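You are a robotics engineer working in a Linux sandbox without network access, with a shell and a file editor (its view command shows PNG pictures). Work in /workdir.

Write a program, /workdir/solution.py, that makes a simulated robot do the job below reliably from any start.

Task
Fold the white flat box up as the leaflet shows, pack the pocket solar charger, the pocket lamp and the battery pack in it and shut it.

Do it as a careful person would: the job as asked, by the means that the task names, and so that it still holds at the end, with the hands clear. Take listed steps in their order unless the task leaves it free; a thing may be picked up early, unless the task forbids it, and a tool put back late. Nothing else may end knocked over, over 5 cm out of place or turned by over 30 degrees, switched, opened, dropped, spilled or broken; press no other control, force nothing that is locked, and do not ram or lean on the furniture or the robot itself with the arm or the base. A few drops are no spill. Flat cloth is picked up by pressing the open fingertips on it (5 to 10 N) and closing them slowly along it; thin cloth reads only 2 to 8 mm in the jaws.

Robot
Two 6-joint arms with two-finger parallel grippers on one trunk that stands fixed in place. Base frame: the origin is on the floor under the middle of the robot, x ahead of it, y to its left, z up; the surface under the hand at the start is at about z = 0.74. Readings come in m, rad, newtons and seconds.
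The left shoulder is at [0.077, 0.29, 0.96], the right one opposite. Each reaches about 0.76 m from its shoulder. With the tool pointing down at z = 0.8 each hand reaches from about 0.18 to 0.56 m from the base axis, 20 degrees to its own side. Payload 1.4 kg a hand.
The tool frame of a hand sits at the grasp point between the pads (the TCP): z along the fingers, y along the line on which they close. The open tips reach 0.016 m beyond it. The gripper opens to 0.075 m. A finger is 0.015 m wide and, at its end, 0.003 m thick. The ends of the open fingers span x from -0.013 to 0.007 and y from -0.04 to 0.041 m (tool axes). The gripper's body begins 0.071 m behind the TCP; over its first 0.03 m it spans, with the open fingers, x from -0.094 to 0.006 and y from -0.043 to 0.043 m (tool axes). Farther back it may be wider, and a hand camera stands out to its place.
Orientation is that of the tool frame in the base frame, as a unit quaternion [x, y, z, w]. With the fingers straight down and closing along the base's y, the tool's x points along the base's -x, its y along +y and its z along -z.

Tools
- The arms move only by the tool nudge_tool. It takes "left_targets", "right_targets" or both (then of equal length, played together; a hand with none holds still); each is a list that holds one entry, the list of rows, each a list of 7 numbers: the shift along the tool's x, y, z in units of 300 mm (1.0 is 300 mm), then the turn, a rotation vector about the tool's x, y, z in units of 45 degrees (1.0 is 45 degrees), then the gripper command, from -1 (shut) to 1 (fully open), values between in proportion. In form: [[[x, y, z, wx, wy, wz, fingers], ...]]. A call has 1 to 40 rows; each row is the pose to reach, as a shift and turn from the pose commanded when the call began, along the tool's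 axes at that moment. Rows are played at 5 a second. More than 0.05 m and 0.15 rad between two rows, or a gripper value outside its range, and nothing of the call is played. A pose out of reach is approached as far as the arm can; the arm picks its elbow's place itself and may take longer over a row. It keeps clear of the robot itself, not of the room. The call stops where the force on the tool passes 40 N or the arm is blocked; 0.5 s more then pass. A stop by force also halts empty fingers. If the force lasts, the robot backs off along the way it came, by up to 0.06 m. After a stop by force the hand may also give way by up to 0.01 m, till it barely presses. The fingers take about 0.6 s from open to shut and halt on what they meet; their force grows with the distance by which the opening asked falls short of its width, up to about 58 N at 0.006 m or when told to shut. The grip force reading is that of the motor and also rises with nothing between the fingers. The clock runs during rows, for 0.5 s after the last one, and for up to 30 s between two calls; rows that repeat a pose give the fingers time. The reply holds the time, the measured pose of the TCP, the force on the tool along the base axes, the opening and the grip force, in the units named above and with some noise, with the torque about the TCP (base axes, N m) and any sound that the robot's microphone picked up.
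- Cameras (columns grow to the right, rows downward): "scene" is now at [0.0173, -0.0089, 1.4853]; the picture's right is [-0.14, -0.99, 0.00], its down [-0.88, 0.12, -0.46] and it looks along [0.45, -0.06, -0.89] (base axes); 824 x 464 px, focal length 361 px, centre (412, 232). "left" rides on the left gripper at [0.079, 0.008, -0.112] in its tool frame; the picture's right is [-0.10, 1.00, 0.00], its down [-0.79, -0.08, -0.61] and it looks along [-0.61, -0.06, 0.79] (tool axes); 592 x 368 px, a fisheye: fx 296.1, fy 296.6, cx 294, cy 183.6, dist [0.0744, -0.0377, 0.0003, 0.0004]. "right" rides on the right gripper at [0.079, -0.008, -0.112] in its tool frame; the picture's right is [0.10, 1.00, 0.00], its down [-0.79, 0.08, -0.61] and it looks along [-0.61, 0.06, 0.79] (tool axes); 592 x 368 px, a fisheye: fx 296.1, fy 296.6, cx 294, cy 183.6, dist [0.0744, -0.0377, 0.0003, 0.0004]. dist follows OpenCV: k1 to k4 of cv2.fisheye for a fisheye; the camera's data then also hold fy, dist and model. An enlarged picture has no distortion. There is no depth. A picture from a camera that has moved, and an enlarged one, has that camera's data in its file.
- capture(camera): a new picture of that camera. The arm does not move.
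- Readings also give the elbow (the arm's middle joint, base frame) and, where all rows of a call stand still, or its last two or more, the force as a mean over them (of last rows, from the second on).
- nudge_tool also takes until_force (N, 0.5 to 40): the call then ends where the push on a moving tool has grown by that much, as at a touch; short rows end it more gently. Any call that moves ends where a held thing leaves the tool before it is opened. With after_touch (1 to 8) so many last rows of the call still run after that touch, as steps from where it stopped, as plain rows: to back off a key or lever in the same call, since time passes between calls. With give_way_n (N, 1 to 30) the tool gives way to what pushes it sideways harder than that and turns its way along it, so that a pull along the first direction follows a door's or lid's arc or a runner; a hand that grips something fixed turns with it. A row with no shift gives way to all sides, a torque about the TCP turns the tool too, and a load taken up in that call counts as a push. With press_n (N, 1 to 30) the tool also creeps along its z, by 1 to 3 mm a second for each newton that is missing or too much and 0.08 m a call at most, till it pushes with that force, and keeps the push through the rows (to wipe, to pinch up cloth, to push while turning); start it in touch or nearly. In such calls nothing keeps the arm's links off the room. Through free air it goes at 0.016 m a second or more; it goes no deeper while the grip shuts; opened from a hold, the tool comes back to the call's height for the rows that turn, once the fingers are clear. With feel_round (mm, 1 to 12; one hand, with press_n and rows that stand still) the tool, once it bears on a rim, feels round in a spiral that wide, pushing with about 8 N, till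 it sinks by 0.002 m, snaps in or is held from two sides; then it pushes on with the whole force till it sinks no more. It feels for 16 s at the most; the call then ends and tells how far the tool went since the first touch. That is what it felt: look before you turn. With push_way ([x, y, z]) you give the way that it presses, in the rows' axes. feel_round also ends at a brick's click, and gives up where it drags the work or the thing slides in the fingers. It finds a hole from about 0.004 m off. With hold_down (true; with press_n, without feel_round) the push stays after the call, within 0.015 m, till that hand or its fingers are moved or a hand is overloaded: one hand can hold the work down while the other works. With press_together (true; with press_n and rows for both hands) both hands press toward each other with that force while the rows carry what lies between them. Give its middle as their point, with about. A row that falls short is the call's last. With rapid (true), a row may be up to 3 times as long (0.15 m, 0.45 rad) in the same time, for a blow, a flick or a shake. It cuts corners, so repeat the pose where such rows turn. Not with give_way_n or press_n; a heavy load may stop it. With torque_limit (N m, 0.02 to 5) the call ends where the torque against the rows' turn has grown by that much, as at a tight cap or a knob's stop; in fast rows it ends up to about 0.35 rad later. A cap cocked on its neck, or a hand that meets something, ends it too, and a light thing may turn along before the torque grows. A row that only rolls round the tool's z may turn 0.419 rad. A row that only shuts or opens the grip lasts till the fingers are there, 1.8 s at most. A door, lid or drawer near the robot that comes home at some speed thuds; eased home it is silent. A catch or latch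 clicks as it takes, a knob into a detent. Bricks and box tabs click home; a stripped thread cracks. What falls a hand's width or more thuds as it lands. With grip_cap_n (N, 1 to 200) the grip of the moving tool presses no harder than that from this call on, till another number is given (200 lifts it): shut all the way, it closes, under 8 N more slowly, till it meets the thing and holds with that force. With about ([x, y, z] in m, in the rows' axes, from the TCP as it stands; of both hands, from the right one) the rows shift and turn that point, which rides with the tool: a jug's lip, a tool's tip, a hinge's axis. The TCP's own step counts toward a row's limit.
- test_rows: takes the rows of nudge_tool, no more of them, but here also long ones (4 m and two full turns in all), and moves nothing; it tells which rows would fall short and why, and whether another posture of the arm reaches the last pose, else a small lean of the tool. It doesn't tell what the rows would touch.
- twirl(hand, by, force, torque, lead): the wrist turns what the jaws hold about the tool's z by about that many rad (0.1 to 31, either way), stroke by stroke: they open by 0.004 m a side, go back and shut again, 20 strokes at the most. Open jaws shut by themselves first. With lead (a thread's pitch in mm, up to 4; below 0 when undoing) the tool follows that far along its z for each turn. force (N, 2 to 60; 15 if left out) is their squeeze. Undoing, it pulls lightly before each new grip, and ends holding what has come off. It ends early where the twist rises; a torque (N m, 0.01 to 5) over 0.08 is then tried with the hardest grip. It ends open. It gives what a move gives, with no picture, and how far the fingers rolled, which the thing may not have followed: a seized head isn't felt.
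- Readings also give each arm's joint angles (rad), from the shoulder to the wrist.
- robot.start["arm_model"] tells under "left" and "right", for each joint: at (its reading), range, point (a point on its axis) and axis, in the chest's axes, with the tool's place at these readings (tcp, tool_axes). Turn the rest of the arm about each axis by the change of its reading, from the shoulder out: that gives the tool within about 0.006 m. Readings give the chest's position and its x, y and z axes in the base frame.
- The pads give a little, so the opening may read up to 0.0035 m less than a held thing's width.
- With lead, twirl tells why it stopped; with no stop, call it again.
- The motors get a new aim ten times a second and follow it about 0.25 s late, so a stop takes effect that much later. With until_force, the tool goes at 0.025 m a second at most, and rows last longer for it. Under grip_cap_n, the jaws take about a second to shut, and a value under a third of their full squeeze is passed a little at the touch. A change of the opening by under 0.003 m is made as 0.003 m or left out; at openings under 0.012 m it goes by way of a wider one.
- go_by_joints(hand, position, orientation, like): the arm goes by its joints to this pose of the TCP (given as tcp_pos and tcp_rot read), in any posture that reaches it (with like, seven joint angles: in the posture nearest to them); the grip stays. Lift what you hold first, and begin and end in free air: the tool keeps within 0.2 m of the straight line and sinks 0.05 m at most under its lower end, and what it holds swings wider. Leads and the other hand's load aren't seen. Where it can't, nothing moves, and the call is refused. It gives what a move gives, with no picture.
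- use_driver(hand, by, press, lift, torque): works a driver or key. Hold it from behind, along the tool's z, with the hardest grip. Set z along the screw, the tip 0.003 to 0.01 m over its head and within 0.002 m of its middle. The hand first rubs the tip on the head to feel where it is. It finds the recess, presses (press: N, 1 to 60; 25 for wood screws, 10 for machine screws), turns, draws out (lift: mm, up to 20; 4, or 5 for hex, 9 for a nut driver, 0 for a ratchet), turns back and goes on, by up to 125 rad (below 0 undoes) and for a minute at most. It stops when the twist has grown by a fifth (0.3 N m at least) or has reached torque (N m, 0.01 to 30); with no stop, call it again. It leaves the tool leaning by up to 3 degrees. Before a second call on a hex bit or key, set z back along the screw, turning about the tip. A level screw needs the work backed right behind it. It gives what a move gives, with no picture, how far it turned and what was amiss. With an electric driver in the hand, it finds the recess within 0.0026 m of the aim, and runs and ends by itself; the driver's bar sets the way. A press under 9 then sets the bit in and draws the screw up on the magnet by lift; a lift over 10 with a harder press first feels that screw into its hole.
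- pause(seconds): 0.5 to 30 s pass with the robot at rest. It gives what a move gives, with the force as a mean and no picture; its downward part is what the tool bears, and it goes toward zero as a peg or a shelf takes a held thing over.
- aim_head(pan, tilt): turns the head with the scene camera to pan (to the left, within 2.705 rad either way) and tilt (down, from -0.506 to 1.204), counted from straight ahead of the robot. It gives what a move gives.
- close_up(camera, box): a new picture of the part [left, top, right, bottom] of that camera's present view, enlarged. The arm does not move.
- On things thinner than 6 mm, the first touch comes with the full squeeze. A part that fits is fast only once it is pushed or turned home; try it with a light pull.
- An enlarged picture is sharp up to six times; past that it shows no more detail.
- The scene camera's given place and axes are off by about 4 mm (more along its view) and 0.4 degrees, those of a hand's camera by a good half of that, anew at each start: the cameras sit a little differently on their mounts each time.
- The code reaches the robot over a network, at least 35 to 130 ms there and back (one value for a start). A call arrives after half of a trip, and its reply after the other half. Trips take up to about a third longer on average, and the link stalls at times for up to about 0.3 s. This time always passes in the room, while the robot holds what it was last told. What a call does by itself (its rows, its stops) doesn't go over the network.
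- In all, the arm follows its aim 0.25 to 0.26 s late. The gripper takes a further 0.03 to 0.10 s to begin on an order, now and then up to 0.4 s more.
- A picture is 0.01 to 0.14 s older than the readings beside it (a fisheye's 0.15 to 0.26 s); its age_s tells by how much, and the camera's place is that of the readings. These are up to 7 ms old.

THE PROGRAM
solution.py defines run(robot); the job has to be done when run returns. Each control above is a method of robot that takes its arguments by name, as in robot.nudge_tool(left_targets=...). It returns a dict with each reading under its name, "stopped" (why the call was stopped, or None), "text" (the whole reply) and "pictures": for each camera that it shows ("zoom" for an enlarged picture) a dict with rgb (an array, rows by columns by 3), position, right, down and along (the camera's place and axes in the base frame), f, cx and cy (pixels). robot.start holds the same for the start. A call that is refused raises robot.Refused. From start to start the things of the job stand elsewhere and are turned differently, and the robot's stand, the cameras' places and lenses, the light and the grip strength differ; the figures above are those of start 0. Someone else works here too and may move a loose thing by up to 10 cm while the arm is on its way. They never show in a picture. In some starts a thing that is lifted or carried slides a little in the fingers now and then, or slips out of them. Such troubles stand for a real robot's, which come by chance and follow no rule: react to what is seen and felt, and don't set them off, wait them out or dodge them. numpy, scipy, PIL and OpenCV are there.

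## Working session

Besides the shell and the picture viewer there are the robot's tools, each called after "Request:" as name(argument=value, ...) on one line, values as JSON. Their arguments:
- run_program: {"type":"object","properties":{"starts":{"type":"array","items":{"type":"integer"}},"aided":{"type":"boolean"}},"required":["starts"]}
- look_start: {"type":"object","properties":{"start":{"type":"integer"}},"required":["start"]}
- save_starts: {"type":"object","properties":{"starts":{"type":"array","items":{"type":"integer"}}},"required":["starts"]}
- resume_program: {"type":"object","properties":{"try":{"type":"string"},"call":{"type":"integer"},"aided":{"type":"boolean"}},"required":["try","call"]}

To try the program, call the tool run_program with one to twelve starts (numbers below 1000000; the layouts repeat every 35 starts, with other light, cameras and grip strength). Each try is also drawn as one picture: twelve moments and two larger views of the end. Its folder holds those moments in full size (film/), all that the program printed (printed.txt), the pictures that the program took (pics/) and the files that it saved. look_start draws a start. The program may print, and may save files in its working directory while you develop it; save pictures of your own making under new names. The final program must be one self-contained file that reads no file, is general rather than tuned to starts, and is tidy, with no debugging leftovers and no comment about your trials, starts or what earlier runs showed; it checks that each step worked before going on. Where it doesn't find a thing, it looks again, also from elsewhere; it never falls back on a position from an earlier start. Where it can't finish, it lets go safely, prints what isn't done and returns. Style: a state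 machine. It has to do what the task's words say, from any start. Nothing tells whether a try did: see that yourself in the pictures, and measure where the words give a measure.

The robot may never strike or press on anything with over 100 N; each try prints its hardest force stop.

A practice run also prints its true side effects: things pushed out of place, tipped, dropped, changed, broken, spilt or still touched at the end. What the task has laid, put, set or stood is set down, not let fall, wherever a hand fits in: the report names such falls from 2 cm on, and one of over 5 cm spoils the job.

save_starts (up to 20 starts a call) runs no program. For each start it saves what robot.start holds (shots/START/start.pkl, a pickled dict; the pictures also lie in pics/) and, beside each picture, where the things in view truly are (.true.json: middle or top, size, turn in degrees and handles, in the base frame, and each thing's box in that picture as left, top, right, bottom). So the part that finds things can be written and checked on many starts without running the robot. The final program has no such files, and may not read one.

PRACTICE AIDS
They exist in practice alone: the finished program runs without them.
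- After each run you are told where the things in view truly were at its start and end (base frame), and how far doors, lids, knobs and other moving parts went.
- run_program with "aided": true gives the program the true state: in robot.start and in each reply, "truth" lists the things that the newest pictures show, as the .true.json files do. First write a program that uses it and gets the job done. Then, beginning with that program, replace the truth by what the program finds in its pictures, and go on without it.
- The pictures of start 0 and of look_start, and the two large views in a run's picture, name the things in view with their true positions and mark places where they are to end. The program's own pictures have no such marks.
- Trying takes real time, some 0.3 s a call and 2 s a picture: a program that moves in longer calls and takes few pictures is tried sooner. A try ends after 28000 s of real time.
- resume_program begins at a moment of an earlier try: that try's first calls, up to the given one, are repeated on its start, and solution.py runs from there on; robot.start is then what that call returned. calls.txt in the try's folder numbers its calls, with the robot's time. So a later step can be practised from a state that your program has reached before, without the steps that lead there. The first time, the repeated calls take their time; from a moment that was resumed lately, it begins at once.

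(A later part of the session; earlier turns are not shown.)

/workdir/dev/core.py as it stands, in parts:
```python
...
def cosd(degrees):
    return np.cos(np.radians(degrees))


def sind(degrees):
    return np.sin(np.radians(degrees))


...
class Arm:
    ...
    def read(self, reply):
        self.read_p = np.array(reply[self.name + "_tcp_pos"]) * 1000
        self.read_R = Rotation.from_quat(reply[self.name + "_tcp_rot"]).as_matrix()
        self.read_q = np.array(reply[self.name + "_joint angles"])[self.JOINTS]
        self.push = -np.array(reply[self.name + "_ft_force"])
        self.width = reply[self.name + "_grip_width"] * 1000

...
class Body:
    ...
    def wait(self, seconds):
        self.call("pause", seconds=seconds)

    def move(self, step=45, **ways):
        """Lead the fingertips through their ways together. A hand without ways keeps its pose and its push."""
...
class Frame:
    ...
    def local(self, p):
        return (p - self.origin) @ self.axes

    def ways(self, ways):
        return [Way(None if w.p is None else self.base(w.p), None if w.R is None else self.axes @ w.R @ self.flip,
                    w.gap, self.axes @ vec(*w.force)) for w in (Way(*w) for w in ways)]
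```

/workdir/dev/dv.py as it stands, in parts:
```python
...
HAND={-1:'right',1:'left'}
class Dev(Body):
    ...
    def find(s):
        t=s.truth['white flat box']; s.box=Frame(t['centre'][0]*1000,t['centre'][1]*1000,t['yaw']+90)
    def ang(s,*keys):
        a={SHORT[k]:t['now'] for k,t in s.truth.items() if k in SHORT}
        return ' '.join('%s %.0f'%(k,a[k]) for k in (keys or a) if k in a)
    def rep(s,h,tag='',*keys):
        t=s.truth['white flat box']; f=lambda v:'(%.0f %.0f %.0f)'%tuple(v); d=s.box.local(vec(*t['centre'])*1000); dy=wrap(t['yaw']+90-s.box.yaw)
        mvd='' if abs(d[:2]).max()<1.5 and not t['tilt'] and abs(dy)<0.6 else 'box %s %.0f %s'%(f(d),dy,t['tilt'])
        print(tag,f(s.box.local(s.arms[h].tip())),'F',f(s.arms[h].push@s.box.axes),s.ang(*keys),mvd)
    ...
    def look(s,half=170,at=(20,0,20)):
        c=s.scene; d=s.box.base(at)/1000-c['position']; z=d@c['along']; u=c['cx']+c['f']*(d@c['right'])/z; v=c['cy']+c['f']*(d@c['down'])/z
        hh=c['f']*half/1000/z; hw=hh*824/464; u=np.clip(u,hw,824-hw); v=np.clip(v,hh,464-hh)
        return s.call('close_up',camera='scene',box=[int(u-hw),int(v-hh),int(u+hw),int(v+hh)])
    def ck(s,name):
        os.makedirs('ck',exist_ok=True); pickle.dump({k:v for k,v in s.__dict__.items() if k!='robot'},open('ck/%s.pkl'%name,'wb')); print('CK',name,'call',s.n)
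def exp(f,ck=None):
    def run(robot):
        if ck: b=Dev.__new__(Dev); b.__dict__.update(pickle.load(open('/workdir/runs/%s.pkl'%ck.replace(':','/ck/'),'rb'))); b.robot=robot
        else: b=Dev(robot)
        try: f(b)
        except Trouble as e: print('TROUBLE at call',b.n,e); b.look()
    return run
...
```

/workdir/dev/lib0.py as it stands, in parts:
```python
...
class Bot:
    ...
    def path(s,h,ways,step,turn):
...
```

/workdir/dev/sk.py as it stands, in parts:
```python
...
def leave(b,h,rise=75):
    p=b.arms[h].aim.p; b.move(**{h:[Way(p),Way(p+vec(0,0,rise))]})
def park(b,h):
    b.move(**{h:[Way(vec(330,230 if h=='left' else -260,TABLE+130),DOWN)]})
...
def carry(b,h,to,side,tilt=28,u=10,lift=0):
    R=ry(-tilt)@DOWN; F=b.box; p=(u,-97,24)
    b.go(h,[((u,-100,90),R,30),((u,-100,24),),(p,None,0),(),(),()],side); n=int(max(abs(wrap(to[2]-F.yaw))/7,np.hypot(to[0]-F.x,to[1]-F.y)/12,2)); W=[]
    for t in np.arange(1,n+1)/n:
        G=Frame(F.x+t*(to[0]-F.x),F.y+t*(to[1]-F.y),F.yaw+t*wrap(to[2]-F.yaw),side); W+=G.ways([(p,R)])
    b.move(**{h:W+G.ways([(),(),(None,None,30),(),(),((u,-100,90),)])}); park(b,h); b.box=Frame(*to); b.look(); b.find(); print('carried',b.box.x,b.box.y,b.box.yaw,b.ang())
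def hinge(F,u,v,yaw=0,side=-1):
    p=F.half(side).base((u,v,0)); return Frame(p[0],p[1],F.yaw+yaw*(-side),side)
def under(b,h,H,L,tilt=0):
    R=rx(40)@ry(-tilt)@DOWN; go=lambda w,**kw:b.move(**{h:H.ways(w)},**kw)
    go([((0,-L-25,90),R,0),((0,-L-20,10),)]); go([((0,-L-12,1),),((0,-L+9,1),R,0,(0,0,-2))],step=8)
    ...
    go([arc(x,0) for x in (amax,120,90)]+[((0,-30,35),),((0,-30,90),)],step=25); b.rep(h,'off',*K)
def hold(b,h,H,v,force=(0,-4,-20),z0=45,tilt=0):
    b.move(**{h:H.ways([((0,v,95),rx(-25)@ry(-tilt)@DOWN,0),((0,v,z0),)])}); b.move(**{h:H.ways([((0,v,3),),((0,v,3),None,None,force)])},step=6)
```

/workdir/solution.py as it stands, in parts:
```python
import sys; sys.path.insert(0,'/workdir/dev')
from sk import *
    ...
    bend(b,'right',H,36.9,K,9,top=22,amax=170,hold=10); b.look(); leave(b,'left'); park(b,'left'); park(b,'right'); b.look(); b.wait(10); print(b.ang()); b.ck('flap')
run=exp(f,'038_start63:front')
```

```bash
cd /workdir; for r in 034 035 036; do echo "# $r"; cut -c1-110 runs/${r}_start63/printed.txt | head -24; done
```

```text
# 034
open (-72 -3 76) F (1 -0 -1) fw 89 wt 6 iw 5 rfe 89 rs 79 
70 (-39 -4 54) F (-1 0 -6) fw 93 wt 49 iw 13 rfe 104 rs 79 
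90 (-40 -4 44) F (0 2 -6) fw 88 wt 69 iw 13 rfe 99 rs 84 
z35 (-42 -5 28) F (1 1 -6) fw 87 wt 98 iw 14 rfe 90 rs 90 
z20 (-42 -4 19) F (0 1 -4) fw 88 wt 98 iw 31 rfe 90 rs 90 
36 (-41 -4 18) F (0 1 -4) fw 88 wt 98 iw 36 rfe 90 rs 90 
26 (-46 -3 18) F (1 0 -3) fw 88 wt 98 iw 49 rfe 90 rs 90 
16 (-48 -5 18) F (2 3 -0) fw 89 wt 97 iw 62 rfe 90 rs 90 
17.2 (-48 -4 21) F (3 1 0) fw 88 wt 88 iw 74 rfe 90 rs 90 box (0 0 3) 0 2
open (-48 -4 21) F (0 1 -3) fw 87 wt 82 iw 61 rfe 89 rs 90 
fw 49 wt 55 iw 41 rfe 83 rs 85 lfe 82 bw 0 ls 84 rbe 74 lbe 76 lid -0 rw 0 lw 0 fl 0
CK front call 109
# 035
open (-73 -3 76) F (1 0 -1) fw 89 wt 6 iw 6 rfe 89 rs 79 
70 (-39 -4 54) F (-1 0 -6) fw 93 wt 49 iw 13 rfe 105 rs 79 
90 (-40 -4 43) F (-0 1 -5) fw 88 wt 71 iw 13 rfe 98 rs 85 
z35 (-43 -3 27) F (1 1 -6) fw 87 wt 98 iw 14 rfe 90 rs 90 
z20 (-42 -4 20) F (0 1 -5) fw 88 wt 98 iw 30 rfe 90 rs 90 
CK half call 100
3.9 low w20.2 (-47 -3 19) F (1 1 -5) fw 90 wt 97 iw 59 rfe 90 rs 90 
13.1 18 w19.4 (-47 -3 20) F (-0 -0 -6) fw 90 wt 97 iw 61 rfe 90 rs 90 
31.5 14 w17.6 (-49 -2 20) F (1 -0 -5) fw 90 wt 90 iw 70 rfe 90 rs 90 
59.8 shut w8.4 (-53 -3 20) F (0 -0 -4) fw 90 wt 73 iw 107 rfe 90 rs 89 
59.8 wait w8.4 (-53 -3 20) F (0 1 -4) fw 90 wt 73 iw 107 rfe 90 rs 89 
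60.4 back w10.6 (-53 -1 20) F (-2 -2 -6) fw 90 wt 67 iw 110 rfe 90 rs 89 
59.7 fwd w9.0 (-51 -3 25) F (4 2 -5) fw 91 wt 78 iw 102 rfe 90 rs 89 box (0 0 4) 0 3
60.2 down w8.4 (-54 -3 17) F (-1 -1 -17) fw 90 wt 76 iw 105 rfe 90 rs 89 
open (-52 -2 16) F (0 0 -1) fw 90 wt 76 iw 103 rfe 90 rs 89 
fw 90 wt 76 iw 103 rfe 90 rs 89 lfe 90 bw 0 ls 89 rbe 74 lbe 76 lid 0 rw 0 lw 0 fl 0
CK front call 123
# 036
open (-72 -3 76) F (1 -0 -1) fw 89 wt 6 iw 5 rfe 89 rs 79 
70 (-39 -4 54) F (-1 0 -6) fw 93 wt 49 iw 13 rfe 105 rs 79 
90 (-39 -4 44) F (-1 -1 -5) fw 89 wt 70 iw 13 rfe 99 rs 85 
z35 (-42 -4 27) F (0 0 -5) fw 87 wt 98 iw 15 rfe 90 rs 90 
z9 (-37 -7 1) F (1 2 -2) fw 88 wt 97 iw 30 rfe 90 rs 90 
z9 (-37 -6 0) F (0 1 -3) fw 88 wt 97 iw 28 rfe 90 rs 90 
33.5 34 w38.8 (-39 -7 2) F (3 1 -2) fw 84 wt 71 iw 63 rfe 89 rs 89 box (0 0 2) 0 1
 STOP 100 stopped in row 1 (left hand): the held thing left the tool; the commanded pose is now the 
0.7 26 w26.0 (-45 -4 2) F (-1 0 -0) fw 88 wt 74 iw 87 rfe 89 rs 89 box (4 -1 1) 0 0
1.8 20 w20.4 (-46 -4 2) F (-2 -1 -1) fw 88 wt 74 iw 91 rfe 90 rs 89 box (4 -1 1) 0 0
7.4 16 w15.6 (-48 -4 2) F (-0 -1 -2) fw 89 wt 73 iw 98 rfe 90 rs 89 box (4 -1 1) 0 0
23.6 shut w8.8 (-52 -3 2) F (-2 -1 -2) fw 90 wt 71 iw 110 rfe 90 rs 88 box (4 -1 1) 0 0
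open (-55 -3 5) F (-1 1 -0) fw 90 wt 70 iw 109 rfe 90 rs 88 box (4 -1 1) 0 0
CK pinched call 110
45.9 10 w0.0 (-56 -3 43) F (-0 -2 -10) fw 90 wt 70 iw 108 rfe 90 rs 88 box (4 -1 1) 0 0
46.2 20 w0.0 (-105 -6 -1) F (5 -2 -4) fw 7 wt 57 iw 62 rfe 78 rs 86 box (4 -1 1) 0 0
46.3 30 w0.0 (-105 -7 -3) F (3 -4 -12) fw 6 wt 59 iw 62 rfe 78 rs 86 box (4 -1 1) 0 0
t_force: [0.7, -2.2, 19.8]
right_mean force: [0.32, -1.93, 19.7]
right_wrist_torque: [0.12, 0.06, 0.01]
right_grip_width: 0.0
right_gripper_force: 45.9
right_joint angles: [0.318, 0.627, 0.0, 2.166, -0.042, 1.056, 0.463]
right_elbow: [0.226, -0.2449, 1.174]
```

```bash
cd /workdir; python3 - <<'E'
s=open('dev/sk.py').read(); a=s.index('def under('); z=s.index('def hold(')
s=s[:a]+'''def fold(b,h,H,L,T,K,top=18,amax=160,tilt=0,hold=6):
    go=lambda w,**kw:b.move(**{h:H.ways(w)},**kw); R=lambda lean:rx(lean)@ry(-tilt)@DOWN; F=T/L
    go([((0,-L-10,100),R(5),0),((0,-L-10,10),)])
    go([((0,-L-10,-1),None,0,(0,0,-2)),((0,-L-1.5,-1),None,0,(0,1,-3)),((0,-L+.5,-1),None,0,(0,5,-4)),((0,-L+2.5,-1),None,0,(0,13,-3))],step=4)
    def up(a):
        push=min(13,0.9*F/sind(a+1)); return ((0,4.5-L*cosd(a),L*sind(a)),None,0,(0,push,max(F*min(1,a/10)-push*sind(a),1)*.8))
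    go([up(a) for a in (3,7,12,17,22,28)]); b.rep(h,'lift',*K); a=28
    for i in range(4):
        m=np.degrees(np.arcsin(np.clip((b.arms[h].tip()[2]-TABLE)/L,-1,1)))
        if m>27: break
        a+=2+0.4*(30-m); go([up(a)]); b.rep(h,'lift',*K)
    go([(),((0,-L-18,25),),((0,-L-13,8),R(40))]); b.rep(h,'off',*K)
    go([((0,-L-10,0),None,0,(0,0,-1)),((0,-L+6,0),None,0,(0,2,-1))],step=6)
    go([((0,-.62*L,.3*L),None,0,(0,.8*F,.4*F)),((0,-.42*L-2,.55*L),R(30),0,(0,.9*F,.3*F))],step=6); b.rep(h,'in',*K); f=1.3*F
    for i in range(5):
        go([((0,5,.68*L),R(15),0,(0,f,0))],step=6); lag=5-H.local(b.arms[h].tip())[1]; b.rep(h,'f%.1f lag%.0f'%(f,lag),*K)
        if lag<4 or f>=14: break
        f=min(f+0.15*lag,14)
    r=.72*L
    def arc(a,f):
        n=vec(0,sind(a),cosd(a)); return (vec(0,-r*cosd(a),1.5+r*sind(a))-n*3.5,R(15),0,n*f)
    go([arc(a,f) for a in (125,140)]); b.rep(h,140,*K)
    go([arc(amax,f),arc(amax,top),arc(amax,top)],step=8); b.rep(h,'over',*K); b.wait(hold)
    go([arc(x,0) for x in (amax,120,90)]+[((0,-30,35),),((0,-30,90),)],step=25); b.rep(h,'off',*K)
def squeeze(b,s,top=160,hold=4):
    h=HAND[s]; k=h[0]+'be'; go=lambda w,**kw:b.go(h,w,s,**kw)
    def at(a,z=26,clear=0):
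        n=vec(sind(a),-cosd(a),0); inner=vec(53.2,-96.5,z)+36*vec(cosd(a),sind(a),0)+n*(2+clear); outer=vec(22,-99-clear,z); d=inner-outer
        return ((inner+outer)/2,rz(np.degrees(np.arctan2(-d[0],d[1])))@DOWN,np.linalg.norm(d))
    go([at(62,90,5),at(62,26,5)]); go([at(a) for a in (75,90,105,120,135,150,top)]+[(),()]); b.rep(h,'sq w%.0f'%b.arms[h].width,k,h[0]+'s'); b.wait(hold)
    go([at(a,26,3) for a in (135,110,90,75)]+[(),at(75,90,3)]); b.rep(h,'off',k,h[0]+'s')
'''+s[z:]
open('dev/sk.py','w').write(s)
E
cat > dev/e32.py <<'E'
import sys; sys.path.insert(0,'/workdir/dev')
from sk import *
def f(b):
    b.find(); carry(b,'left',(335,-45,0),1,tilt=25)
    for s in (-1,1):
        h=HAND[s]; o=HAND[-s]; H=hinge(b.box,165,-92,0,s); K=(h[0]+'w','lid','bw')
        hold(b,o,hinge(b.box,140,-92,0,s),110,tilt=12,z0=12); fold(b,h,H,36.7,150,K,tilt=12); squeeze(b,s); leave(b,o,100)
        b.go(o,[((100,130,130),)],s); b.go(h,[((100,-130,130),DOWN)],s)
    park(b,'left'); park(b,'right'); b.look(); b.find(); print(b.ang()); b.ck('wings')
    carry(b,'left',(370,0,-90),1,tilt=22); b.ck('B2'); K=('bw','lid','fl')
    H=hinge(b.box,204.6,0,90)
    b.move(left=H.ways([((0,55,95),rx(-35)@DOWN,0),((0,55,12),)])); b.move(left=H.ways([((0,55,3),),((0,55,3),None,None,(0,-4,-22))]),step=6)
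    fold(b,'right',H,36.9,280,K,top=22,amax=170,hold=10); b.look(); leave(b,'left'); park(b,'left'); park(b,'right'); b.look(); b.wait(10); print(b.ang()); b.ck('flap')
run=exp(f,'038_start63:front')
E
cp dev/e32.py solution.py
```

```text
(no output)
```

Request:
resume_program(try="038_start63", call=145, aided=true)

```text
start 63: the program ran to its end; ended at 488 s after 71 calls; force stops 1, the hardest at 40 N; side effects: none; picture: runs/044_start63/film.png
truly, at the start (base frame, m): white flat box middle [0.378, -0.088, 0.741], turned -90.0 degrees; pocket solar charger middle [0.356, 0.105, 0.748], turned 56.0 degrees; white flat box inside top [0.38, -0.088, 0.743], turned -90.0 degrees; pocket lamp middle [0.453, 0.107, 0.749], turned -126.0 degrees; battery pack middle [0.548, 0.113, 0.749], turned -26.0 degrees; white flat box front wall middle [0.299, -0.088, 0.741], turned to -0.0 degrees (shut 90.0, open 0.0); white flat box wall top middle [0.273, -0.088, 0.741], turned to -0.0 degrees (shut 90.0, open 0.0); white flat box inner wall middle [0.248, -0.088, 0.741], turned to -0.0 degrees (shut 90.0, open 0.0); white flat box right front ear middle [0.297, -0.207, 0.741], turned to -0.0 degrees (shut 90.0, open 0.0); white flat box right side middle [0.378, -0.207, 0.741], turned to 0.0 degrees (shut 90.0, open 0.0); white flat box left front ear middle [0.297, 0.031, 0.741], turned to -0.0 degrees (shut 90.0, open 0.0); white flat box back wall middle [0.458, -0.088, 0.741], turned to -0.0 degrees (shut 90.0, open 0.0); white flat box left side middle [0.378, 0.031, 0.741], turned to 0.0 degrees (shut 90.0, open 0.0); white flat box right back ear middle [0.457, -0.207, 0.741], turned to 0.0 degrees (shut 90.0, open 0.0);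 white flat box left back ear middle [0.457, 0.031, 0.741], turned to 0.0 degrees (shut 90.0, open 0.0); white flat box lid middle [0.532, -0.088, 0.741], turned to -0.0 degrees (shut 90.0, open 0.0)
truly, at the end (base frame, m): white flat box middle [0.376, -0.003, 0.742], turned -178.0 degrees; pocket solar charger middle [0.299, 0.162, 0.748], turned 90.0 degrees; white flat box inside top [0.376, -0.005, 0.743], turned -178.0 degrees; pocket lamp middle [0.399, 0.168, 0.749], turned -90.0 degrees; battery pack middle [0.549, 0.119, 0.749], turned -22.0 degrees; white flat box lid flap middle [0.382, -0.226, 0.742], turned to 0.2 degrees (shut 90.0, open 0.0); white flat box right lid wing middle [0.272, -0.162, 0.742], turned to 0.4 degrees (shut 90.0, open 0.0); white flat box lid middle [0.38, -0.157, 0.742], turned to 0.1 degrees (shut 90.0, open 0.0); white flat box wall top middle [0.375, 0.05, 0.786], turned to 91.1 degrees (shut 90.0, open 0.0); white flat box right front ear middle [0.307, 0.048, 0.764], turned to 89.6 degrees (shut 90.0, open 0.0); white flat box front wall middle [0.375, 0.053, 0.764], turned to 89.4 degrees (shut 90.0, open 0.0); white flat box inner wall middle [0.375, 0.046, 0.764], turned to 88.0 degrees (shut 90.0, open 0.0); white flat box right back ear middle [0.306, -0.065, 0.764], turned to 74.4 degrees (shut 90.0, open 0.0); white flat box back wall middle [0.378, -0.083, 0.742], turned to -0.1 degrees (shut 90.0, open 0.0); white flat box left lid wing middle [0.489, -0.156, 0.742], turned to 0.4 degrees (shut 90.0, open 0.0); white flat box right side middle [0.279, -0.006, 0.764], turned to 89.3 degrees (shut 90.0, open 0.0)
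truly, parts that move: white flat box front wall turns from 90 (shut) to 0 (open) degrees: -0 at the start, -0 to 89.4 on the way, 89.4 at the end; white flat box wall top turns from 90 (shut) to 0 (open) degrees: -0 at the start, -0 to 91.4 on the way, 91.1 at the end; white flat box inner wall turns from 90 (shut) to 0 (open) degrees: -0 at the start, -0 to 88 on the way, 88 at the end; white flat box right front ear turns from 90 (shut) to 0 (open) degrees: -0 at the start, -0 to 89.6 on the way, 89.6 at the end; white flat box right side turns from 90 (shut) to 0 (open) degrees: 0 at the start, 0 to 91.7 on the way, 89.3 at the end; white flat box left front ear turns from 90 (shut) to 0 (open) degrees: -0 at the start, -0 to -0 on the way, -0 at the end; white flat box back wall turns from 90 (shut) to 0 (open) degrees: -0 at the start, -0.2 to 0.1 on the way, -0.1 at the end; white flat box left side turns from 90 (shut) to 0 (open) degrees: 0 at the start, 0 to 91.7 on the way, 91.6 at the end
carried 345.0 -44.0 0.0 fw 89 wt 91 iw 88 rfe 90 rs 89 lfe 90 bw -0 ls 91 rbe 74 lbe 76 lid 0 rw 0 lw 0 fl 0
lift (163 -75 29) F (2 -0 1) rw 0 lid 0 bw -0 
off (164 -142 9) F (0 -1 -0) rw 0 lid 0 bw -0 
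in (165 -89 31) F (-3 0 1) rw 0 lid 0 bw -0 
f5.3 lag-32 (165 -55 36) F (2 2 -0) rw 0 lid 0 bw -0 
140 (156 -60 13) F (3 1 0) rw 0 lid 0 bw -0 
over (153 -63 0) F (-2 4 -12) rw 0 lid 0 bw -0 
off (163 -123 87) F (-1 -0 0) rw 0 lid 0 bw -0 
 STOP 163 stopped in row 10 (right hand): the force on the tool passed its limit at 40 N (the readin
sq w17 (25 -87 42) F (-1 -0 -10) rbe 74 rs 92 
off (46 -84 90) F (1 -1 0) rbe 74 rs 89 
lift (158 78 23) F (1 -1 0) lw 0 lid 0 bw -0 
off (159 146 6) F (-1 -0 1) lw 0 lid 0 bw -0 
in (157 89 27) F (-0 -0 1) lw 0 lid 0 bw -0 
f5.3 lag-32 (158 55 29) F (2 -0 0) lw 0 lid 0 bw -0 
140 (147 65 4) F (1 -0 -0) lw 0 lid 0 bw -0 
over (145 63 -1) F (-2 -4 -15) lw 0 lid 0 bw -0 
off (159 123 84) F (-0 1 0) lw 0 lid 0 bw -0 
sq w17 (17 92 22) F (0 -0 0) lbe 167 ls 92 
off (41 86 85) F (-2 2 -0) lbe 98 ls 92 
fw 89 wt 91 iw 88 rfe 90 rs 89 lfe 90 bw -0 ls 92 rbe 74 lbe 98 lid 0 rw 0 lw 0 fl 0
CK wings call 193
carried 376.0 -3.0 -88.0 fw 89 wt 91 iw 88 rfe 90 rs 89 lfe 90 bw -0 ls 92 rbe 74 lbe 98 lid -0 rw 0 lw 0 fl 0
CK B2 call 197
lift (173 0 28) F (-0 -1 1) bw -0 lid 0 fl 0 
off (256 -0 8) F (0 0 -1) bw -0 lid 0 fl 0 
in (192 -5 34) F (-1 -2 1) bw -0 lid 0 fl 0 
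f9.9 lag-43 (156 -1 36) F (-1 2 1) bw -0 lid 0 fl 0 
140 (165 -1 12) F (-0 0 -0) bw -0 lid 0 fl 0 
over (175 -4 -1) F (-2 0 -16) bw -0 lid 0 fl 0 
off (234 -0 88) F (0 -0 0) bw -0 lid 0 fl 0 
fw 89 wt 91 iw 88 rfe 90 rs 89 lfe 90 bw -0 ls 92 rbe 74 lbe 98 lid 0 rw 0 lw 0 fl 0
CK flap call 216
```

```bash
cd /workdir; cat > dev/e33.py <<'E'
import sys; sys.path.insert(0,'/workdir/dev')
from sk import *
def f(b):
    b.find(); s=-1; h='right'; H=hinge(b.box,165,-92,0,s); L=36.7
    hold(b,'left',hinge(b.box,140,-92,0,s),110,tilt=12,z0=12)
    go=lambda w,**kw:b.move(**{h:H.ways(w)},**kw)
    def rep(t):
        p=H.local(b.arms[h].tip()); F=b.arms[h].push@H.axes; a=b.truth['white flat box right lid wing' if 0 else 'right lid wing']['now']; print('[%.0f,%.1f F%.0f,%.0f a%.1f]'%(p[1],p[2],F[1],F[2],a),end=''); return p
    for lean,tilt in ((5,12),(5,3),(20,3),(35,3)):
        R=rx(lean)@ry(-tilt)@DOWN; print('\nlean',lean,tilt)
        go([((0,-L-10,40),R,0),((0,-L-10,10),)])
        go([((0,-L-10,-1),None,0,(0,0,-2)),((0,-L-1.5,-1),None,0,(0,1,-3)),((0,-L+.5,-1),None,0,(0,5,-4))],step=4); rep(0); go([((0,-L+2.5,-1),None,0,(0,13,-3))],step=4); rep(0)
        for z,up in ((0,0),(1,1),(3,2),(5,2),(8,2)):
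            go([((0,-L+2.5,z),None,0,(0,13,up))]); p=rep(0)
            if p[1]>-25: break
        go([((0,-L,20),)])
    print()
run=exp(f,'044_start63:wings')
E
cp dev/e33.py solution.py
```

```text
(no output)
```

Request:
resume_program(try="044_start63", call=193, aided=true)

```text
start 63: the program ran to its end; ended at 466 s after 34 calls; force stops 1, the hardest at 40 N; side effects: pk box lid is still touched; pk leaflet is still touched; picture: runs/045_start63/film.png
truly, at the start (base frame, m): white flat box middle [0.378, -0.088, 0.741], turned -90.0 degrees; pocket solar charger middle [0.356, 0.105, 0.748], turned 56.0 degrees; white flat box inside top [0.38, -0.088, 0.743], turned -90.0 degrees; pocket lamp middle [0.453, 0.107, 0.749], turned -126.0 degrees; battery pack middle [0.548, 0.113, 0.749], turned -26.0 degrees; white flat box front wall middle [0.299, -0.088, 0.741], turned to -0.0 degrees (shut 90.0, open 0.0); white flat box wall top middle [0.273, -0.088, 0.741], turned to -0.0 degrees (shut 90.0, open 0.0); white flat box inner wall middle [0.248, -0.088, 0.741], turned to -0.0 degrees (shut 90.0, open 0.0); white flat box right front ear middle [0.297, -0.207, 0.741], turned to -0.0 degrees (shut 90.0, open 0.0); white flat box right side middle [0.378, -0.207, 0.741], turned to 0.0 degrees (shut 90.0, open 0.0); white flat box left front ear middle [0.297, 0.031, 0.741], turned to -0.0 degrees (shut 90.0, open 0.0); white flat box back wall middle [0.458, -0.088, 0.741], turned to -0.0 degrees (shut 90.0, open 0.0); white flat box left side middle [0.378, 0.031, 0.741], turned to 0.0 degrees (shut 90.0, open 0.0); white flat box right back ear middle [0.457, -0.207, 0.741], turned to 0.0 degrees (shut 90.0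, open 0.0); white flat box left back ear middle [0.457, 0.031, 0.741], turned to 0.0 degrees (shut 90.0, open 0.0); white flat box lid middle [0.532, -0.088, 0.741], turned to -0.0 degrees (shut 90.0, open 0.0)
truly, at the end (base frame, m): white flat box middle [0.345, -0.044, 0.742], turned -90.0 degrees; pocket solar charger middle [0.299, 0.162, 0.748], turned 90.0 degrees; white flat box inside top [0.347, -0.044, 0.743], turned -90.0 degrees; pocket lamp middle [0.399, 0.168, 0.749], turned -90.0 degrees; battery pack middle [0.549, 0.119, 0.749], turned -22.0 degrees; white flat box right lid wing middle [0.501, -0.152, 0.742], turned to 0.6 degrees (shut 90.0, open 0.0); white flat box lid middle [0.498, -0.044, 0.741], turned to 0.1 degrees (shut 90.0, open 0.0); white flat box back wall middle [0.424, -0.044, 0.741], turned to -0.1 degrees (shut 90.0, open 0.0); white flat box left lid wing middle [0.501, 0.064, 0.742], turned to 0.4 degrees (shut 90.0, open 0.0); white flat box left back ear middle [0.395, 0.027, 0.763], turned to 97.7 degrees (shut 90.0, open 0.0); white flat box lid flap middle [0.568, -0.044, 0.742], turned to 0.1 degrees (shut 90.0, open 0.0); white flat box right back ear middle [0.405, -0.116, 0.764], turned to 74.4 degrees (shut 90.0, open 0.0); white flat box left side middle [0.345, 0.052, 0.764], turned to 91.6 degrees (shut 90.0, open 0.0); white flat box right side middle [0.345, -0.141, 0.764], turned to 89.3 degrees (shut 90.0, open 0.0); white flat box inner wall middle [0.295, -0.044, 0.764], turned to 87.9 degrees (shut 90.0, open 0.0); white flat box wall top middle [0.291, -0.044, 0.786], turned to 91.1 degrees (shut 90.0, open 0.0)
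truly, parts that move: white flat box front wall turns from 90 (shut) to 0 (open) degrees: -0 at the start, -0 to 89.4 on the way, 89.4 at the end; white flat box wall top turns from 90 (shut) to 0 (open) degrees: -0 at the start, -0 to 91.4 on the way, 91.1 at the end; white flat box inner wall turns from 90 (shut) to 0 (open) degrees: -0 at the start, -0 to 87.9 on the way, 87.9 at the end; white flat box right front ear turns from 90 (shut) to 0 (open) degrees: -0 at the start, -0 to 89.6 on the way, 89.6 at the end; white flat box right side turns from 90 (shut) to 0 (open) degrees: 0 at the start, 0 to 91.7 on the way, 89.3 at the end; white flat box left front ear turns from 90 (shut) to 0 (open) degrees: -0 at the start, -0 to -0 on the way, -0 at the end; white flat box back wall turns from 90 (shut) to 0 (open) degrees: -0 at the start, -0.2 to -0 on the way, -0.1 at the end; white flat box left side turns from 90 (shut) to 0 (open) degrees: 0 at the start, 0 to 91.7 on the way, 91.6 at the end

lean 5 12
[-36,-0.4 F5,-5 a-0.0][-32,-0.2 F13,-3 a-0.0][-32,0.8 F12,-0 a0.1][-32,0.8 F13,-1 a0.1][-31,2.5 F13,0 a2.2][-31,5.8 F13,0 a7.2][-31,7.7 F12,0 a10.5]
lean 5 3
[-35,-1.8 F6,-4 a0.0][-32,-1.1 F15,-4 a0.0][-31,1.0 F14,-2 a2.6][-31,2.2 F12,1 a2.9][-31,5.1 F13,1 a7.8][-31,6.8 F12,0 a10.2][-30,9.5 F12,1 a14.3]
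lean 20 3
[-35,-0.1 F6,-5 a0.1][-31,0.4 F14,-4 a0.1][-31,1.3 F13,0 a0.2][-31,1.7 F14,0 a0.3][-31,3.6 F12,0 a3.2][-31,6.8 F13,-0 a8.5][37,27.3 F-1,1 a0.6]
lean 35 3
[-27,12.9 F-0,-2 a0.6][20,14.4 F-0,1 a0.6][25,20.2 F0,0 a0.6]
```

```bash
cd /workdir; cat > dev/e34.py <<'E'
import sys; sys.path.insert(0,'/workdir/dev')
from sk import *
def f(b):
    b.find(); h='right'; L=36.9; H=hinge(b.box,204.6,0,90)
    b.move(left=H.ways([((0,65,95),rx(-35)@DOWN,0),((0,65,12),)])); b.move(left=H.ways([((0,65,3),),((0,65,3),None,None,(0,-4,-25))]),step=6)
    def go(ws,lean,**kw):
        R=rx(lean)@DOWN; b.move(**{h:H.ways([(vec(*w[0])+R[:,1]*G/2,R,G,w[1] if len(w)>1 else (0,0,0)) for w in ws])},**kw)
    def rep(lean):
        p=H.local(b.arms[h].tip())-(rx(lean)@DOWN)[:,1]*G/2; F=b.arms[h].push@H.axes; print('[%.0f,%.1f F%.0f,%.0f a%.1f l%.0f]'%(p[1],p[2],F[1],F[2],b.truth['lid flap']['now'],b.truth['lid']['now']),end=''); return p
    G=60
    for lean,P in ((8,6),(8,9),(8,13)):
        print('\nlean',lean,P)
        go([((0,-L-10,40),),((0,-L-10,10),)],lean)
        go([((0,-L-10,-1),(0,0,-2)),((0,-L,-1),(0,1,-3)),((0,-L+1,-1),(0,5,-4)),((0,-L+2,-1),(0,P,-3))],lean,step=4); rep(lean)
        for z,up in ((1,1),(4,3),(8,4),(12,4),(17,4)):
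            go([((0,-L+2+z*z/74,z),(0,P,up))],lean); p=rep(lean)
            if p[1]>-22: break
        go([((0,-L-10,20),)],lean); rep(lean)
        if b.truth['lid flap']['now']>5: break
    print()
run=exp(f,'044_start63:B2')
E
cp dev/e34.py solution.py
```

```text
(no output)
```

Request:
resume_program(try="044_start63", call=197, aided=true)

```text
start 63: the program ran to its end; ended at 464 s after 21 calls; force stops 0; side effects: pk box lid is still touched; picture: runs/046_start63/film.png
truly, at the start (base frame, m): white flat box middle [0.378, -0.088, 0.741], turned -90.0 degrees; pocket solar charger middle [0.356, 0.105, 0.748], turned 56.0 degrees; white flat box inside top [0.38, -0.088, 0.743], turned -90.0 degrees; pocket lamp middle [0.453, 0.107, 0.749], turned -126.0 degrees; battery pack middle [0.548, 0.113, 0.749], turned -26.0 degrees; white flat box front wall middle [0.299, -0.088, 0.741], turned to -0.0 degrees (shut 90.0, open 0.0); white flat box wall top middle [0.273, -0.088, 0.741], turned to -0.0 degrees (shut 90.0, open 0.0); white flat box inner wall middle [0.248, -0.088, 0.741], turned to -0.0 degrees (shut 90.0, open 0.0); white flat box right front ear middle [0.297, -0.207, 0.741], turned to -0.0 degrees (shut 90.0, open 0.0); white flat box right side middle [0.378, -0.207, 0.741], turned to 0.0 degrees (shut 90.0, open 0.0); white flat box left front ear middle [0.297, 0.031, 0.741], turned to -0.0 degrees (shut 90.0, open 0.0); white flat box back wall middle [0.458, -0.088, 0.741], turned to -0.0 degrees (shut 90.0, open 0.0); white flat box left side middle [0.378, 0.031, 0.741], turned to 0.0 degrees (shut 90.0, open 0.0); white flat box right back ear middle [0.457, -0.207, 0.741], turned to 0.0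 degrees (shut 90.0, open 0.0); white flat box left back ear middle [0.457, 0.031, 0.741], turned to 0.0 degrees (shut 90.0, open 0.0); white flat box lid middle [0.532, -0.088, 0.741], turned to -0.0 degrees (shut 90.0, open 0.0)
truly, at the end (base frame, m): white flat box middle [0.376, -0.003, 0.742], turned -178.0 degrees; pocket solar charger middle [0.299, 0.162, 0.748], turned 90.0 degrees; white flat box inside top [0.376, -0.005, 0.743], turned -178.0 degrees; pocket lamp middle [0.399, 0.168, 0.749], turned -90.0 degrees; battery pack middle [0.549, 0.119, 0.749], turned -22.0 degrees; white flat box lid middle [0.38, -0.156, 0.741], turned to 0.1 degrees (shut 90.0, open 0.0); white flat box lid flap middle [0.382, -0.225, 0.748], turned to 19.7 degrees (shut 90.0, open 0.0); white flat box back wall middle [0.378, -0.082, 0.741], turned to -0.1 degrees (shut 90.0, open 0.0); white flat box right back ear middle [0.306, -0.065, 0.764], turned to 74.4 degrees (shut 90.0, open 0.0); white flat box right lid wing middle [0.272, -0.162, 0.742], turned to 0.4 degrees (shut 90.0, open 0.0); white flat box left back ear middle [0.448, -0.051, 0.763], turned to 97.7 degrees (shut 90.0, open 0.0); white flat box left lid wing middle [0.489, -0.156, 0.742], turned to 0.4 degrees (shut 90.0, open 0.0); white flat box right side middle [0.279, -0.006, 0.764], turned to 89.3 degrees (shut 90.0, open 0.0); white flat box left side middle [0.472, -0.001, 0.764], turned to 91.7 degrees (shut 90.0, open 0.0); white flat box inner wall middle [0.375, 0.046, 0.764], turned to 88.0 degrees (shut 90.0, open 0.0); white flat box wall top middle [0.375, 0.05, 0.786], turned to 91.1 degrees (shut 90.0, open 0.0)
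truly, parts that move: white flat box front wall turns from 90 (shut) to 0 (open) degrees: -0 at the start, -0 to 89.4 on the way, 89.4 at the end; white flat box wall top turns from 90 (shut) to 0 (open) degrees: -0 at the start, -0 to 91.2 on the way, 91.1 at the end; white flat box inner wall turns from 90 (shut) to 0 (open) degrees: -0 at the start, -0 to 88 on the way, 88 at the end; white flat box right front ear turns from 90 (shut) to 0 (open) degrees: -0 at the start, -0 to 89.6 on the way, 89.6 at the end; white flat box right side turns from 90 (shut) to 0 (open) degrees: 0 at the start, 0 to 89.3 on the way, 89.3 at the end; white flat box left front ear turns from 90 (shut) to 0 (open) degrees: -0 at the start, -0 to 89.6 on the way, 89.6 at the end; white flat box back wall turns from 90 (shut) to 0 (open) degrees: -0 at the start, -0.1 to 0.1 on the way, -0.1 at the end; white flat box left side turns from 90 (shut) to 0 (open) degrees: 0 at the start, 0 to 91.7 on the way, 91.7 at the end

lean 8 6
[-34,-2.2 F6,-3 a0.0 l0][-33,-0.5 F6,2 a1.9 l0][-12,9.8 F-1,2 a0.1 l0][-47,20.6 F-1,0 a0.1 l0]
lean 8 9
[-32,-2.0 F10,-3 a0.1 l0][-32,0.3 F8,2 a2.8 l0][-32,4.2 F9,3 a8.6 l0][-21,13.1 F1,2 a0.0 l0][-48,21.7 F-0,0 a0.0 l0]
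lean 8 13
[-31,-2.2 F13,-5 a0.0 l0][-31,-0.3 F13,2 a1.7 l0][-30,5.4 F13,3 a10.0 l0][-30,9.4 F11,2 a16.4 l0][-27,16.7 F11,-0 a28.8 l0][-20,26.6 F9,-4 a48.2 l0][-48,22.3 F0,0 a19.7 l0]
```

```bash
cd /workdir; python3 - <<'E'
s=open('dev/sk.py').read(); a=s.index('def fold('); z=s.index('def squeeze(')
s=s[:a]+'''def lift(b,h,H,L,F,K,tilt=0,to=40,G=56,C0=None):
    R=rx(8)@ry(-tilt)@DOWN; C0=C0 or min(13,2.8*F)
    go=lambda ws,**kw:b.move(**{h:H.ways([(vec(0,v,z)+R[:,1]*G/2,R,G,(0,*f)) for v,z,f in ws])},**kw)
    go([(-L-12,100,(0,0)),(-L-12,10,(0,0))])
    go([(-L-10,-1,(0,-2)),(-L,-1,(1,-3)),(-L+1,-1,(5,-4)),(-L+2,-1,(C0,-3))],step=4)
    def up(a):
        C=np.interp(a,(14,40),(C0,1.1*F+1.5)); T=F*np.interp(a,(0,12,40),(.2,.6,.55))
        return (3-L*cosd(a),L*sind(a),(C*cosd(a)+T*sind(a),T*cosd(a)-C*sind(a)*.6))
    go([up(a) for a in (2,5,9,14,20,26,33,to)],step=12); b.rep(h,'lift',*K)
    v,z,f=up(to); go([(v,z,f),(v,z,(0,0)),(-L-14,z,(0,0)),(-L-14,max(z,45)+25,(0,0))]); b.rep(h,'off',*K)
def bend(b,h,H,L,F,K,top=18,amax=160,tilt=0,hold=6,lean=22):
    go=lambda w,**kw:b.move(**{h:H.ways(w)},**kw); R=lambda lean:rx(lean)@ry(-tilt)@DOWN
    go([((0,-L-14,50),R(lean),0),(),((0,-L-12,8),)])
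    go([((0,-L-8,0),None,0,(0,0,-1)),((0,-L+2,0),None,0,(0,.5*F,-1))],step=6)
    go([((0,-L*cosd(a)+2,L*sind(a)-d),None,0,(0,F,.2*F)) for a,d in ((25,9),(40,11),(55,11))],step=6); b.rep(h,'in',*K); f=1.1*F
    for i in range(5):
        go([((0,5,.68*L),R(15),0,(0,f,0))],step=6); lag=5-H.local(b.arms[h].tip())[1]; b.rep(h,'f%.1f lag%.0f'%(f,lag),*K)
        if lag<4 or f>=14: break
        f=min(f+0.15*lag,14)
    r=.72*L
    def arc(a,f):
        n=vec(0,sind(a),cosd(a)); return (vec(0,-r*cosd(a),1.5+r*sind(a))-n*3.5,R(15),0,n*f)
    go([arc(a,f) for a in (125,140)]); b.rep(h,140,*K)
    go([arc(amax,f),arc(amax,top),arc(amax,top)],step=8); b.rep(h,'over',*K); b.wait(hold)
    go([arc(x,0) for x in (amax,120,90)]+[((0,-30,35),),((0,-30,90),)],step=25); b.rep(h,'off',*K)
def fold(b,h,H,L,T,K,tilt=0,**kw):
    lift(b,h,H,L,T/L,K,tilt); bend(b,h,H,L,T/L,K,tilt=tilt,**kw)
'''+s[z:]
s=s.replace("def squeeze(b,s,top=160","def squeeze(b,s,top=151").replace("outer=vec(22,-99-clear,z)","outer=vec(22+clear,-99-clear*2,z)").replace("go([at(62,90,5),at(62,26,5)])","go([at(62,90,5),(),at(62,26,5)])")
open('dev/sk.py','w').write(s)
E
cat > dev/e35.py <<'E'
import sys; sys.path.insert(0,'/workdir/dev')
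from sk import *
def f(b):
    b.find()
    for s in (-1,1):
        h=HAND[s]; o=HAND[-s]; H=hinge(b.box,165,-92,0,s); K=(h[0]+'w',)
        hold(b,o,hinge(b.box,140,-92,0,s),110,tilt=12,z0=12); fold(b,h,H,36.7,150,K,tilt=10,amax=150,top=10)
        if s<0: squeeze(b,s)
        leave(b,o,100); b.go(o,[((100,130,130),)],s); b.go(h,[((100,-130,130),DOWN)],s)
    park(b,'left'); park(b,'right'); b.look(); b.find(); print(b.ang()); b.ck('wings')
    carry(b,'left',(370,0,-90),1,tilt=22); b.ck('B2'); K=('fl',)
    H=hinge(b.box,204.6,0,90)
    b.move(left=H.ways([((0,65,95),rx(-35)@DOWN,0),((0,65,12),)])); b.move(left=H.ways([((0,65,3),),((0,65,3),None,None,(0,-4,-25))]),step=6)
    fold(b,'right',H,36.9,280,K,top=22,amax=170,hold=15); leave(b,'left'); park(b,'left'); park(b,'right'); b.look(); b.wait(10); print(b.ang()); b.ck('flap')
run=exp(f,'044_start63:wings')
E
cp dev/e35.py solution.py
```

```text
(no output)
```

Request:
resume_program(try="044_start63", call=193, aided=true)

```text
start 63: the program ran to its end; ended at 579 s after 64 calls; force stops 0; side effects: none; picture: runs/047_start63/film.png
truly, at the start (base frame, m): white flat box middle [0.378, -0.088, 0.741], turned -90.0 degrees; pocket solar charger middle [0.356, 0.105, 0.748], turned 56.0 degrees; white flat box inside top [0.38, -0.088, 0.743], turned -90.0 degrees; pocket lamp middle [0.453, 0.107, 0.749], turned -126.0 degrees; battery pack middle [0.548, 0.113, 0.749], turned -26.0 degrees; white flat box front wall middle [0.299, -0.088, 0.741], turned to -0.0 degrees (shut 90.0, open 0.0); white flat box wall top middle [0.273, -0.088, 0.741], turned to -0.0 degrees (shut 90.0, open 0.0); white flat box inner wall middle [0.248, -0.088, 0.741], turned to -0.0 degrees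 (shut 90.0, open 0.0); white flat box right front ear middle [0.297, -0.207, 0.741], turned to -0.0 degrees (shut 90.0, open 0.0); white flat box right side middle [0.378, -0.207, 0.741], turned to 0.0 degrees (shut 90.0, open 0.0); white flat box left front ear middle [0.297, 0.031, 0.741], turned to -0.0 degrees (shut 90.0, open 0.0); white flat box back wall middle [0.458, -0.088, 0.741], turned to -0.0 degrees (shut 90.0, open 0.0); white flat box left side middle [0.378, 0.031, 0.741], turned to 0.0 degrees (shut 90.0, open 0.0); white flat box right back ear middle [0.457, -0.207, 0.741], turned to 0.0 degrees (shut 90.0, open 0.0); white flat box left back ear middle [0.457, 0.031, 0.741], turned to 0.0 degrees (shut 90.0, open 0.0); white flat box lid middle [0.532, -0.088, 0.741], turned to -0.0 degrees (shut 90.0, open 0.0)
truly, at the end (base frame, m): white flat box middle [0.373, -0.005, 0.742], turned -179.0 degrees; pocket solar charger middle [0.299, 0.162, 0.748], turned 90.0 degrees; white flat box inside top [0.373, -0.007, 0.743], turned -179.0 degrees; pocket lamp middle [0.399, 0.168, 0.749], turned -90.0 degrees; battery pack middle [0.548, 0.119, 0.749], turned -22.0 degrees; white flat box lid flap middle [0.375, -0.22, 0.756], turned to 54.2 degrees (shut 90.0, open 0.0); white flat box lid middle [0.374, -0.158, 0.742], turned to 0.1 degrees (shut 90.0, open 0.0); white flat box right lid wing middle [0.266, -0.162, 0.742], turned to 1.4 degrees (shut 90.0, open 0.0); white flat box wall top middle [0.372, 0.048, 0.786], turned to 91.0 degrees (shut 90.0, open 0.0); white flat box front wall middle [0.372, 0.052, 0.764], turned to 89.4 degrees (shut 90.0, open 0.0); white flat box inner wall middle [0.372, 0.044, 0.764], turned to 88.0 degrees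 (shut 90.0, open 0.0); white flat box back wall middle [0.374, -0.084, 0.742], turned to -0.1 degrees (shut 90.0, open 0.0); white flat box left lid wing middle [0.483, -0.16, 0.742], turned to 1.4 degrees (shut 90.0, open 0.0); white flat box right back ear middle [0.303, -0.06, 0.763], turned to 88.9 degrees (shut 90.0, open 0.0); white flat box left front ear middle [0.439, 0.049, 0.763], turned to 89.6 degrees (shut 90.0, open 0.0); white flat box left back ear middle [0.444, -0.054, 0.763], turned to 97.6 degrees (shut 90.0, open 0.0)
truly, parts that move: white flat box front wall turns from 90 (shut) to 0 (open) degrees: -0 at the start, -0 to 89.4 on the way, 89.4 at the end; white flat box wall top turns from 90 (shut) to 0 (open) degrees: -0 at the start, -0 to 91.2 on the way, 91 at the end; white flat box inner wall turns from 90 (shut) to 0 (open) degrees: -0 at the start, -0 to 88 on the way, 88 at the end; white flat box right front ear turns from 90 (shut) to 0 (open) degrees: -0 at the start, -0 to 89.6 on the way, 89.6 at the end; white flat box right side turns from 90 (shut) to 0 (open) degrees: 0 at the start, 0 to 91.7 on the way, 91.6 at the end; white flat box left front ear turns from 90 (shut) to 0 (open) degrees: -0 at the start, -0 to 89.6 on the way, 89.6 at the end; white flat box back wall turns from 90 (shut) to 0 (open) degrees: -0 at the start, -0.1 to 0.1 on the way, -0.1 at the end; white flat box left side turns from 90 (shut) to 0 (open) degrees: 0 at the start, 0 to 91.7 on the way, 91.6 at the end
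lift (159 -59 29) F (1 0 -0) rw 0 
off (163 -117 72) F (-1 1 0) rw 0 
in (165 -92 25) F (0 1 0) rw 2 
f4.5 lag-26 (165 -61 31) F (1 0 0) rw 2 
140 (157 -63 12) F (1 0 -0) rw 2 
over (153 -61 2) F (1 2 -3) rw 2 
off (164 -123 88) F (1 0 1) rw 2 
sq w23 (27 -88 25) F (-0 -0 0) rbe 152 rs 92 
off (45 -86 87) F (2 1 -0) rbe 89 rs 92 
lift (156 58 26) F (-1 1 0) lw 0 
off (159 118 65) F (1 -0 1) lw 0 
in (160 92 20) F (0 0 -0) lw 2 
f4.5 lag-27 (158 60 28) F (0 -0 -0) lw 2 
140 (148 67 6) F (-1 0 0) lw 2 
over (147 66 2) F (-0 -4 -5) lw 2 
off (160 122 82) F (1 1 0) lw 1 
fw 89 wt 91 iw 88 rfe 90 rs 92 lfe 90 bw -0 ls 92 rbe 89 lbe 98 lid 0 rw 1 lw 1 fl 0
CK wings call 234
carried 373.0 -5.0 -89.0 fw 89 wt 91 iw 88 rfe 90 rs 92 lfe 90 bw 0 ls 92 rbe 89 lbe 98 lid -0 rw 1 lw 1 fl 0
CK B2 call 238
lift (160 -0 33) F (-0 -0 1) fl 11 
off (229 -0 73) F (-1 1 0) fl 11 
in (220 -1 26) F (-8 -1 -4) fl 63 
f8.3 lag-30 (170 -2 33) F (0 0 0) fl 67 
140 (170 -1 15) F (-1 1 0) fl 62 
over (180 -3 -1) F (-2 0 -18) fl 62 
off (237 -1 89) F (0 0 0) fl 54 
fw 89 wt 91 iw 88 rfe 90 rs 92 lfe 90 bw -0 ls 92 rbe 89 lbe 98 lid 0 rw 1 lw 1 fl 54
CK flap call 257
```

```bash
cd /workdir; cat > dev/e36.py <<'E'
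import sys; sys.path.insert(0,'/workdir/dev')
from sk import *
def f(b):
    b.find(); s=-1; h='right'; H=hinge(b.box,165,-92,0,s); L=36.7
    hold(b,'left',hinge(b.box,140,-92,0,s),110,tilt=12,z0=12)
    for G,P,groups in ((56,11.4,((2,),(5,),(9,))),(56,11.4,((2,5,9),)),(0,11.4,((2,),(5,),(9,))),(0,11.4,((2,5,9),)),(56,11.4,((2,5,9),(14,),(20,),(26,)))):
        R=rx(8)@ry(-10)@DOWN; print('\nG',G,end=' '); F=4.1
        go=lambda ws,**kw:b.move(**{h:H.ways([(vec(0,v,z)+R[:,1]*G/2,R,G,(0,*f)) for v,z,f in ws])},**kw)
        def rep():
            p=H.local(b.arms[h].tip())-R[:,1]*G/2; F=b.arms[h].push@H.axes; print('[%.0f,%.0f,%.1f F%.0f,%.0f a%.1f]'%(*p,F[1],F[2],b.truth['right lid wing']['now']),end=''); return p
        def up(a):
            C=np.interp(a,(14,40),(P,1.1*F+1.5)); T=F*np.interp(a,(0,12,40),(.2,.6,.55))
            return (3-L*cosd(a),L*sind(a),(C*cosd(a)+T*sind(a),T*cosd(a)-C*sind(a)*.6))
        go([(-L-12,60,(0,0)),(-L-12,10,(0,0))])
        go([(-L-10,-1,(0,-2)),(-L,-1,(1,-3)),(-L+1,-1,(5,-4)),(-L+2,-1,(P,-3))],step=4); rep()
        for g in groups:
            go([up(a) for a in g],step=12); p=rep()
            if p[1]>-20: break
        go([(-L,8,(0,0)),(-L-12,8,(0,0))])
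    print()
run=exp(f,'044_start63:wings')
E
cp dev/e36.py solution.py
```

```text
(no output)
```

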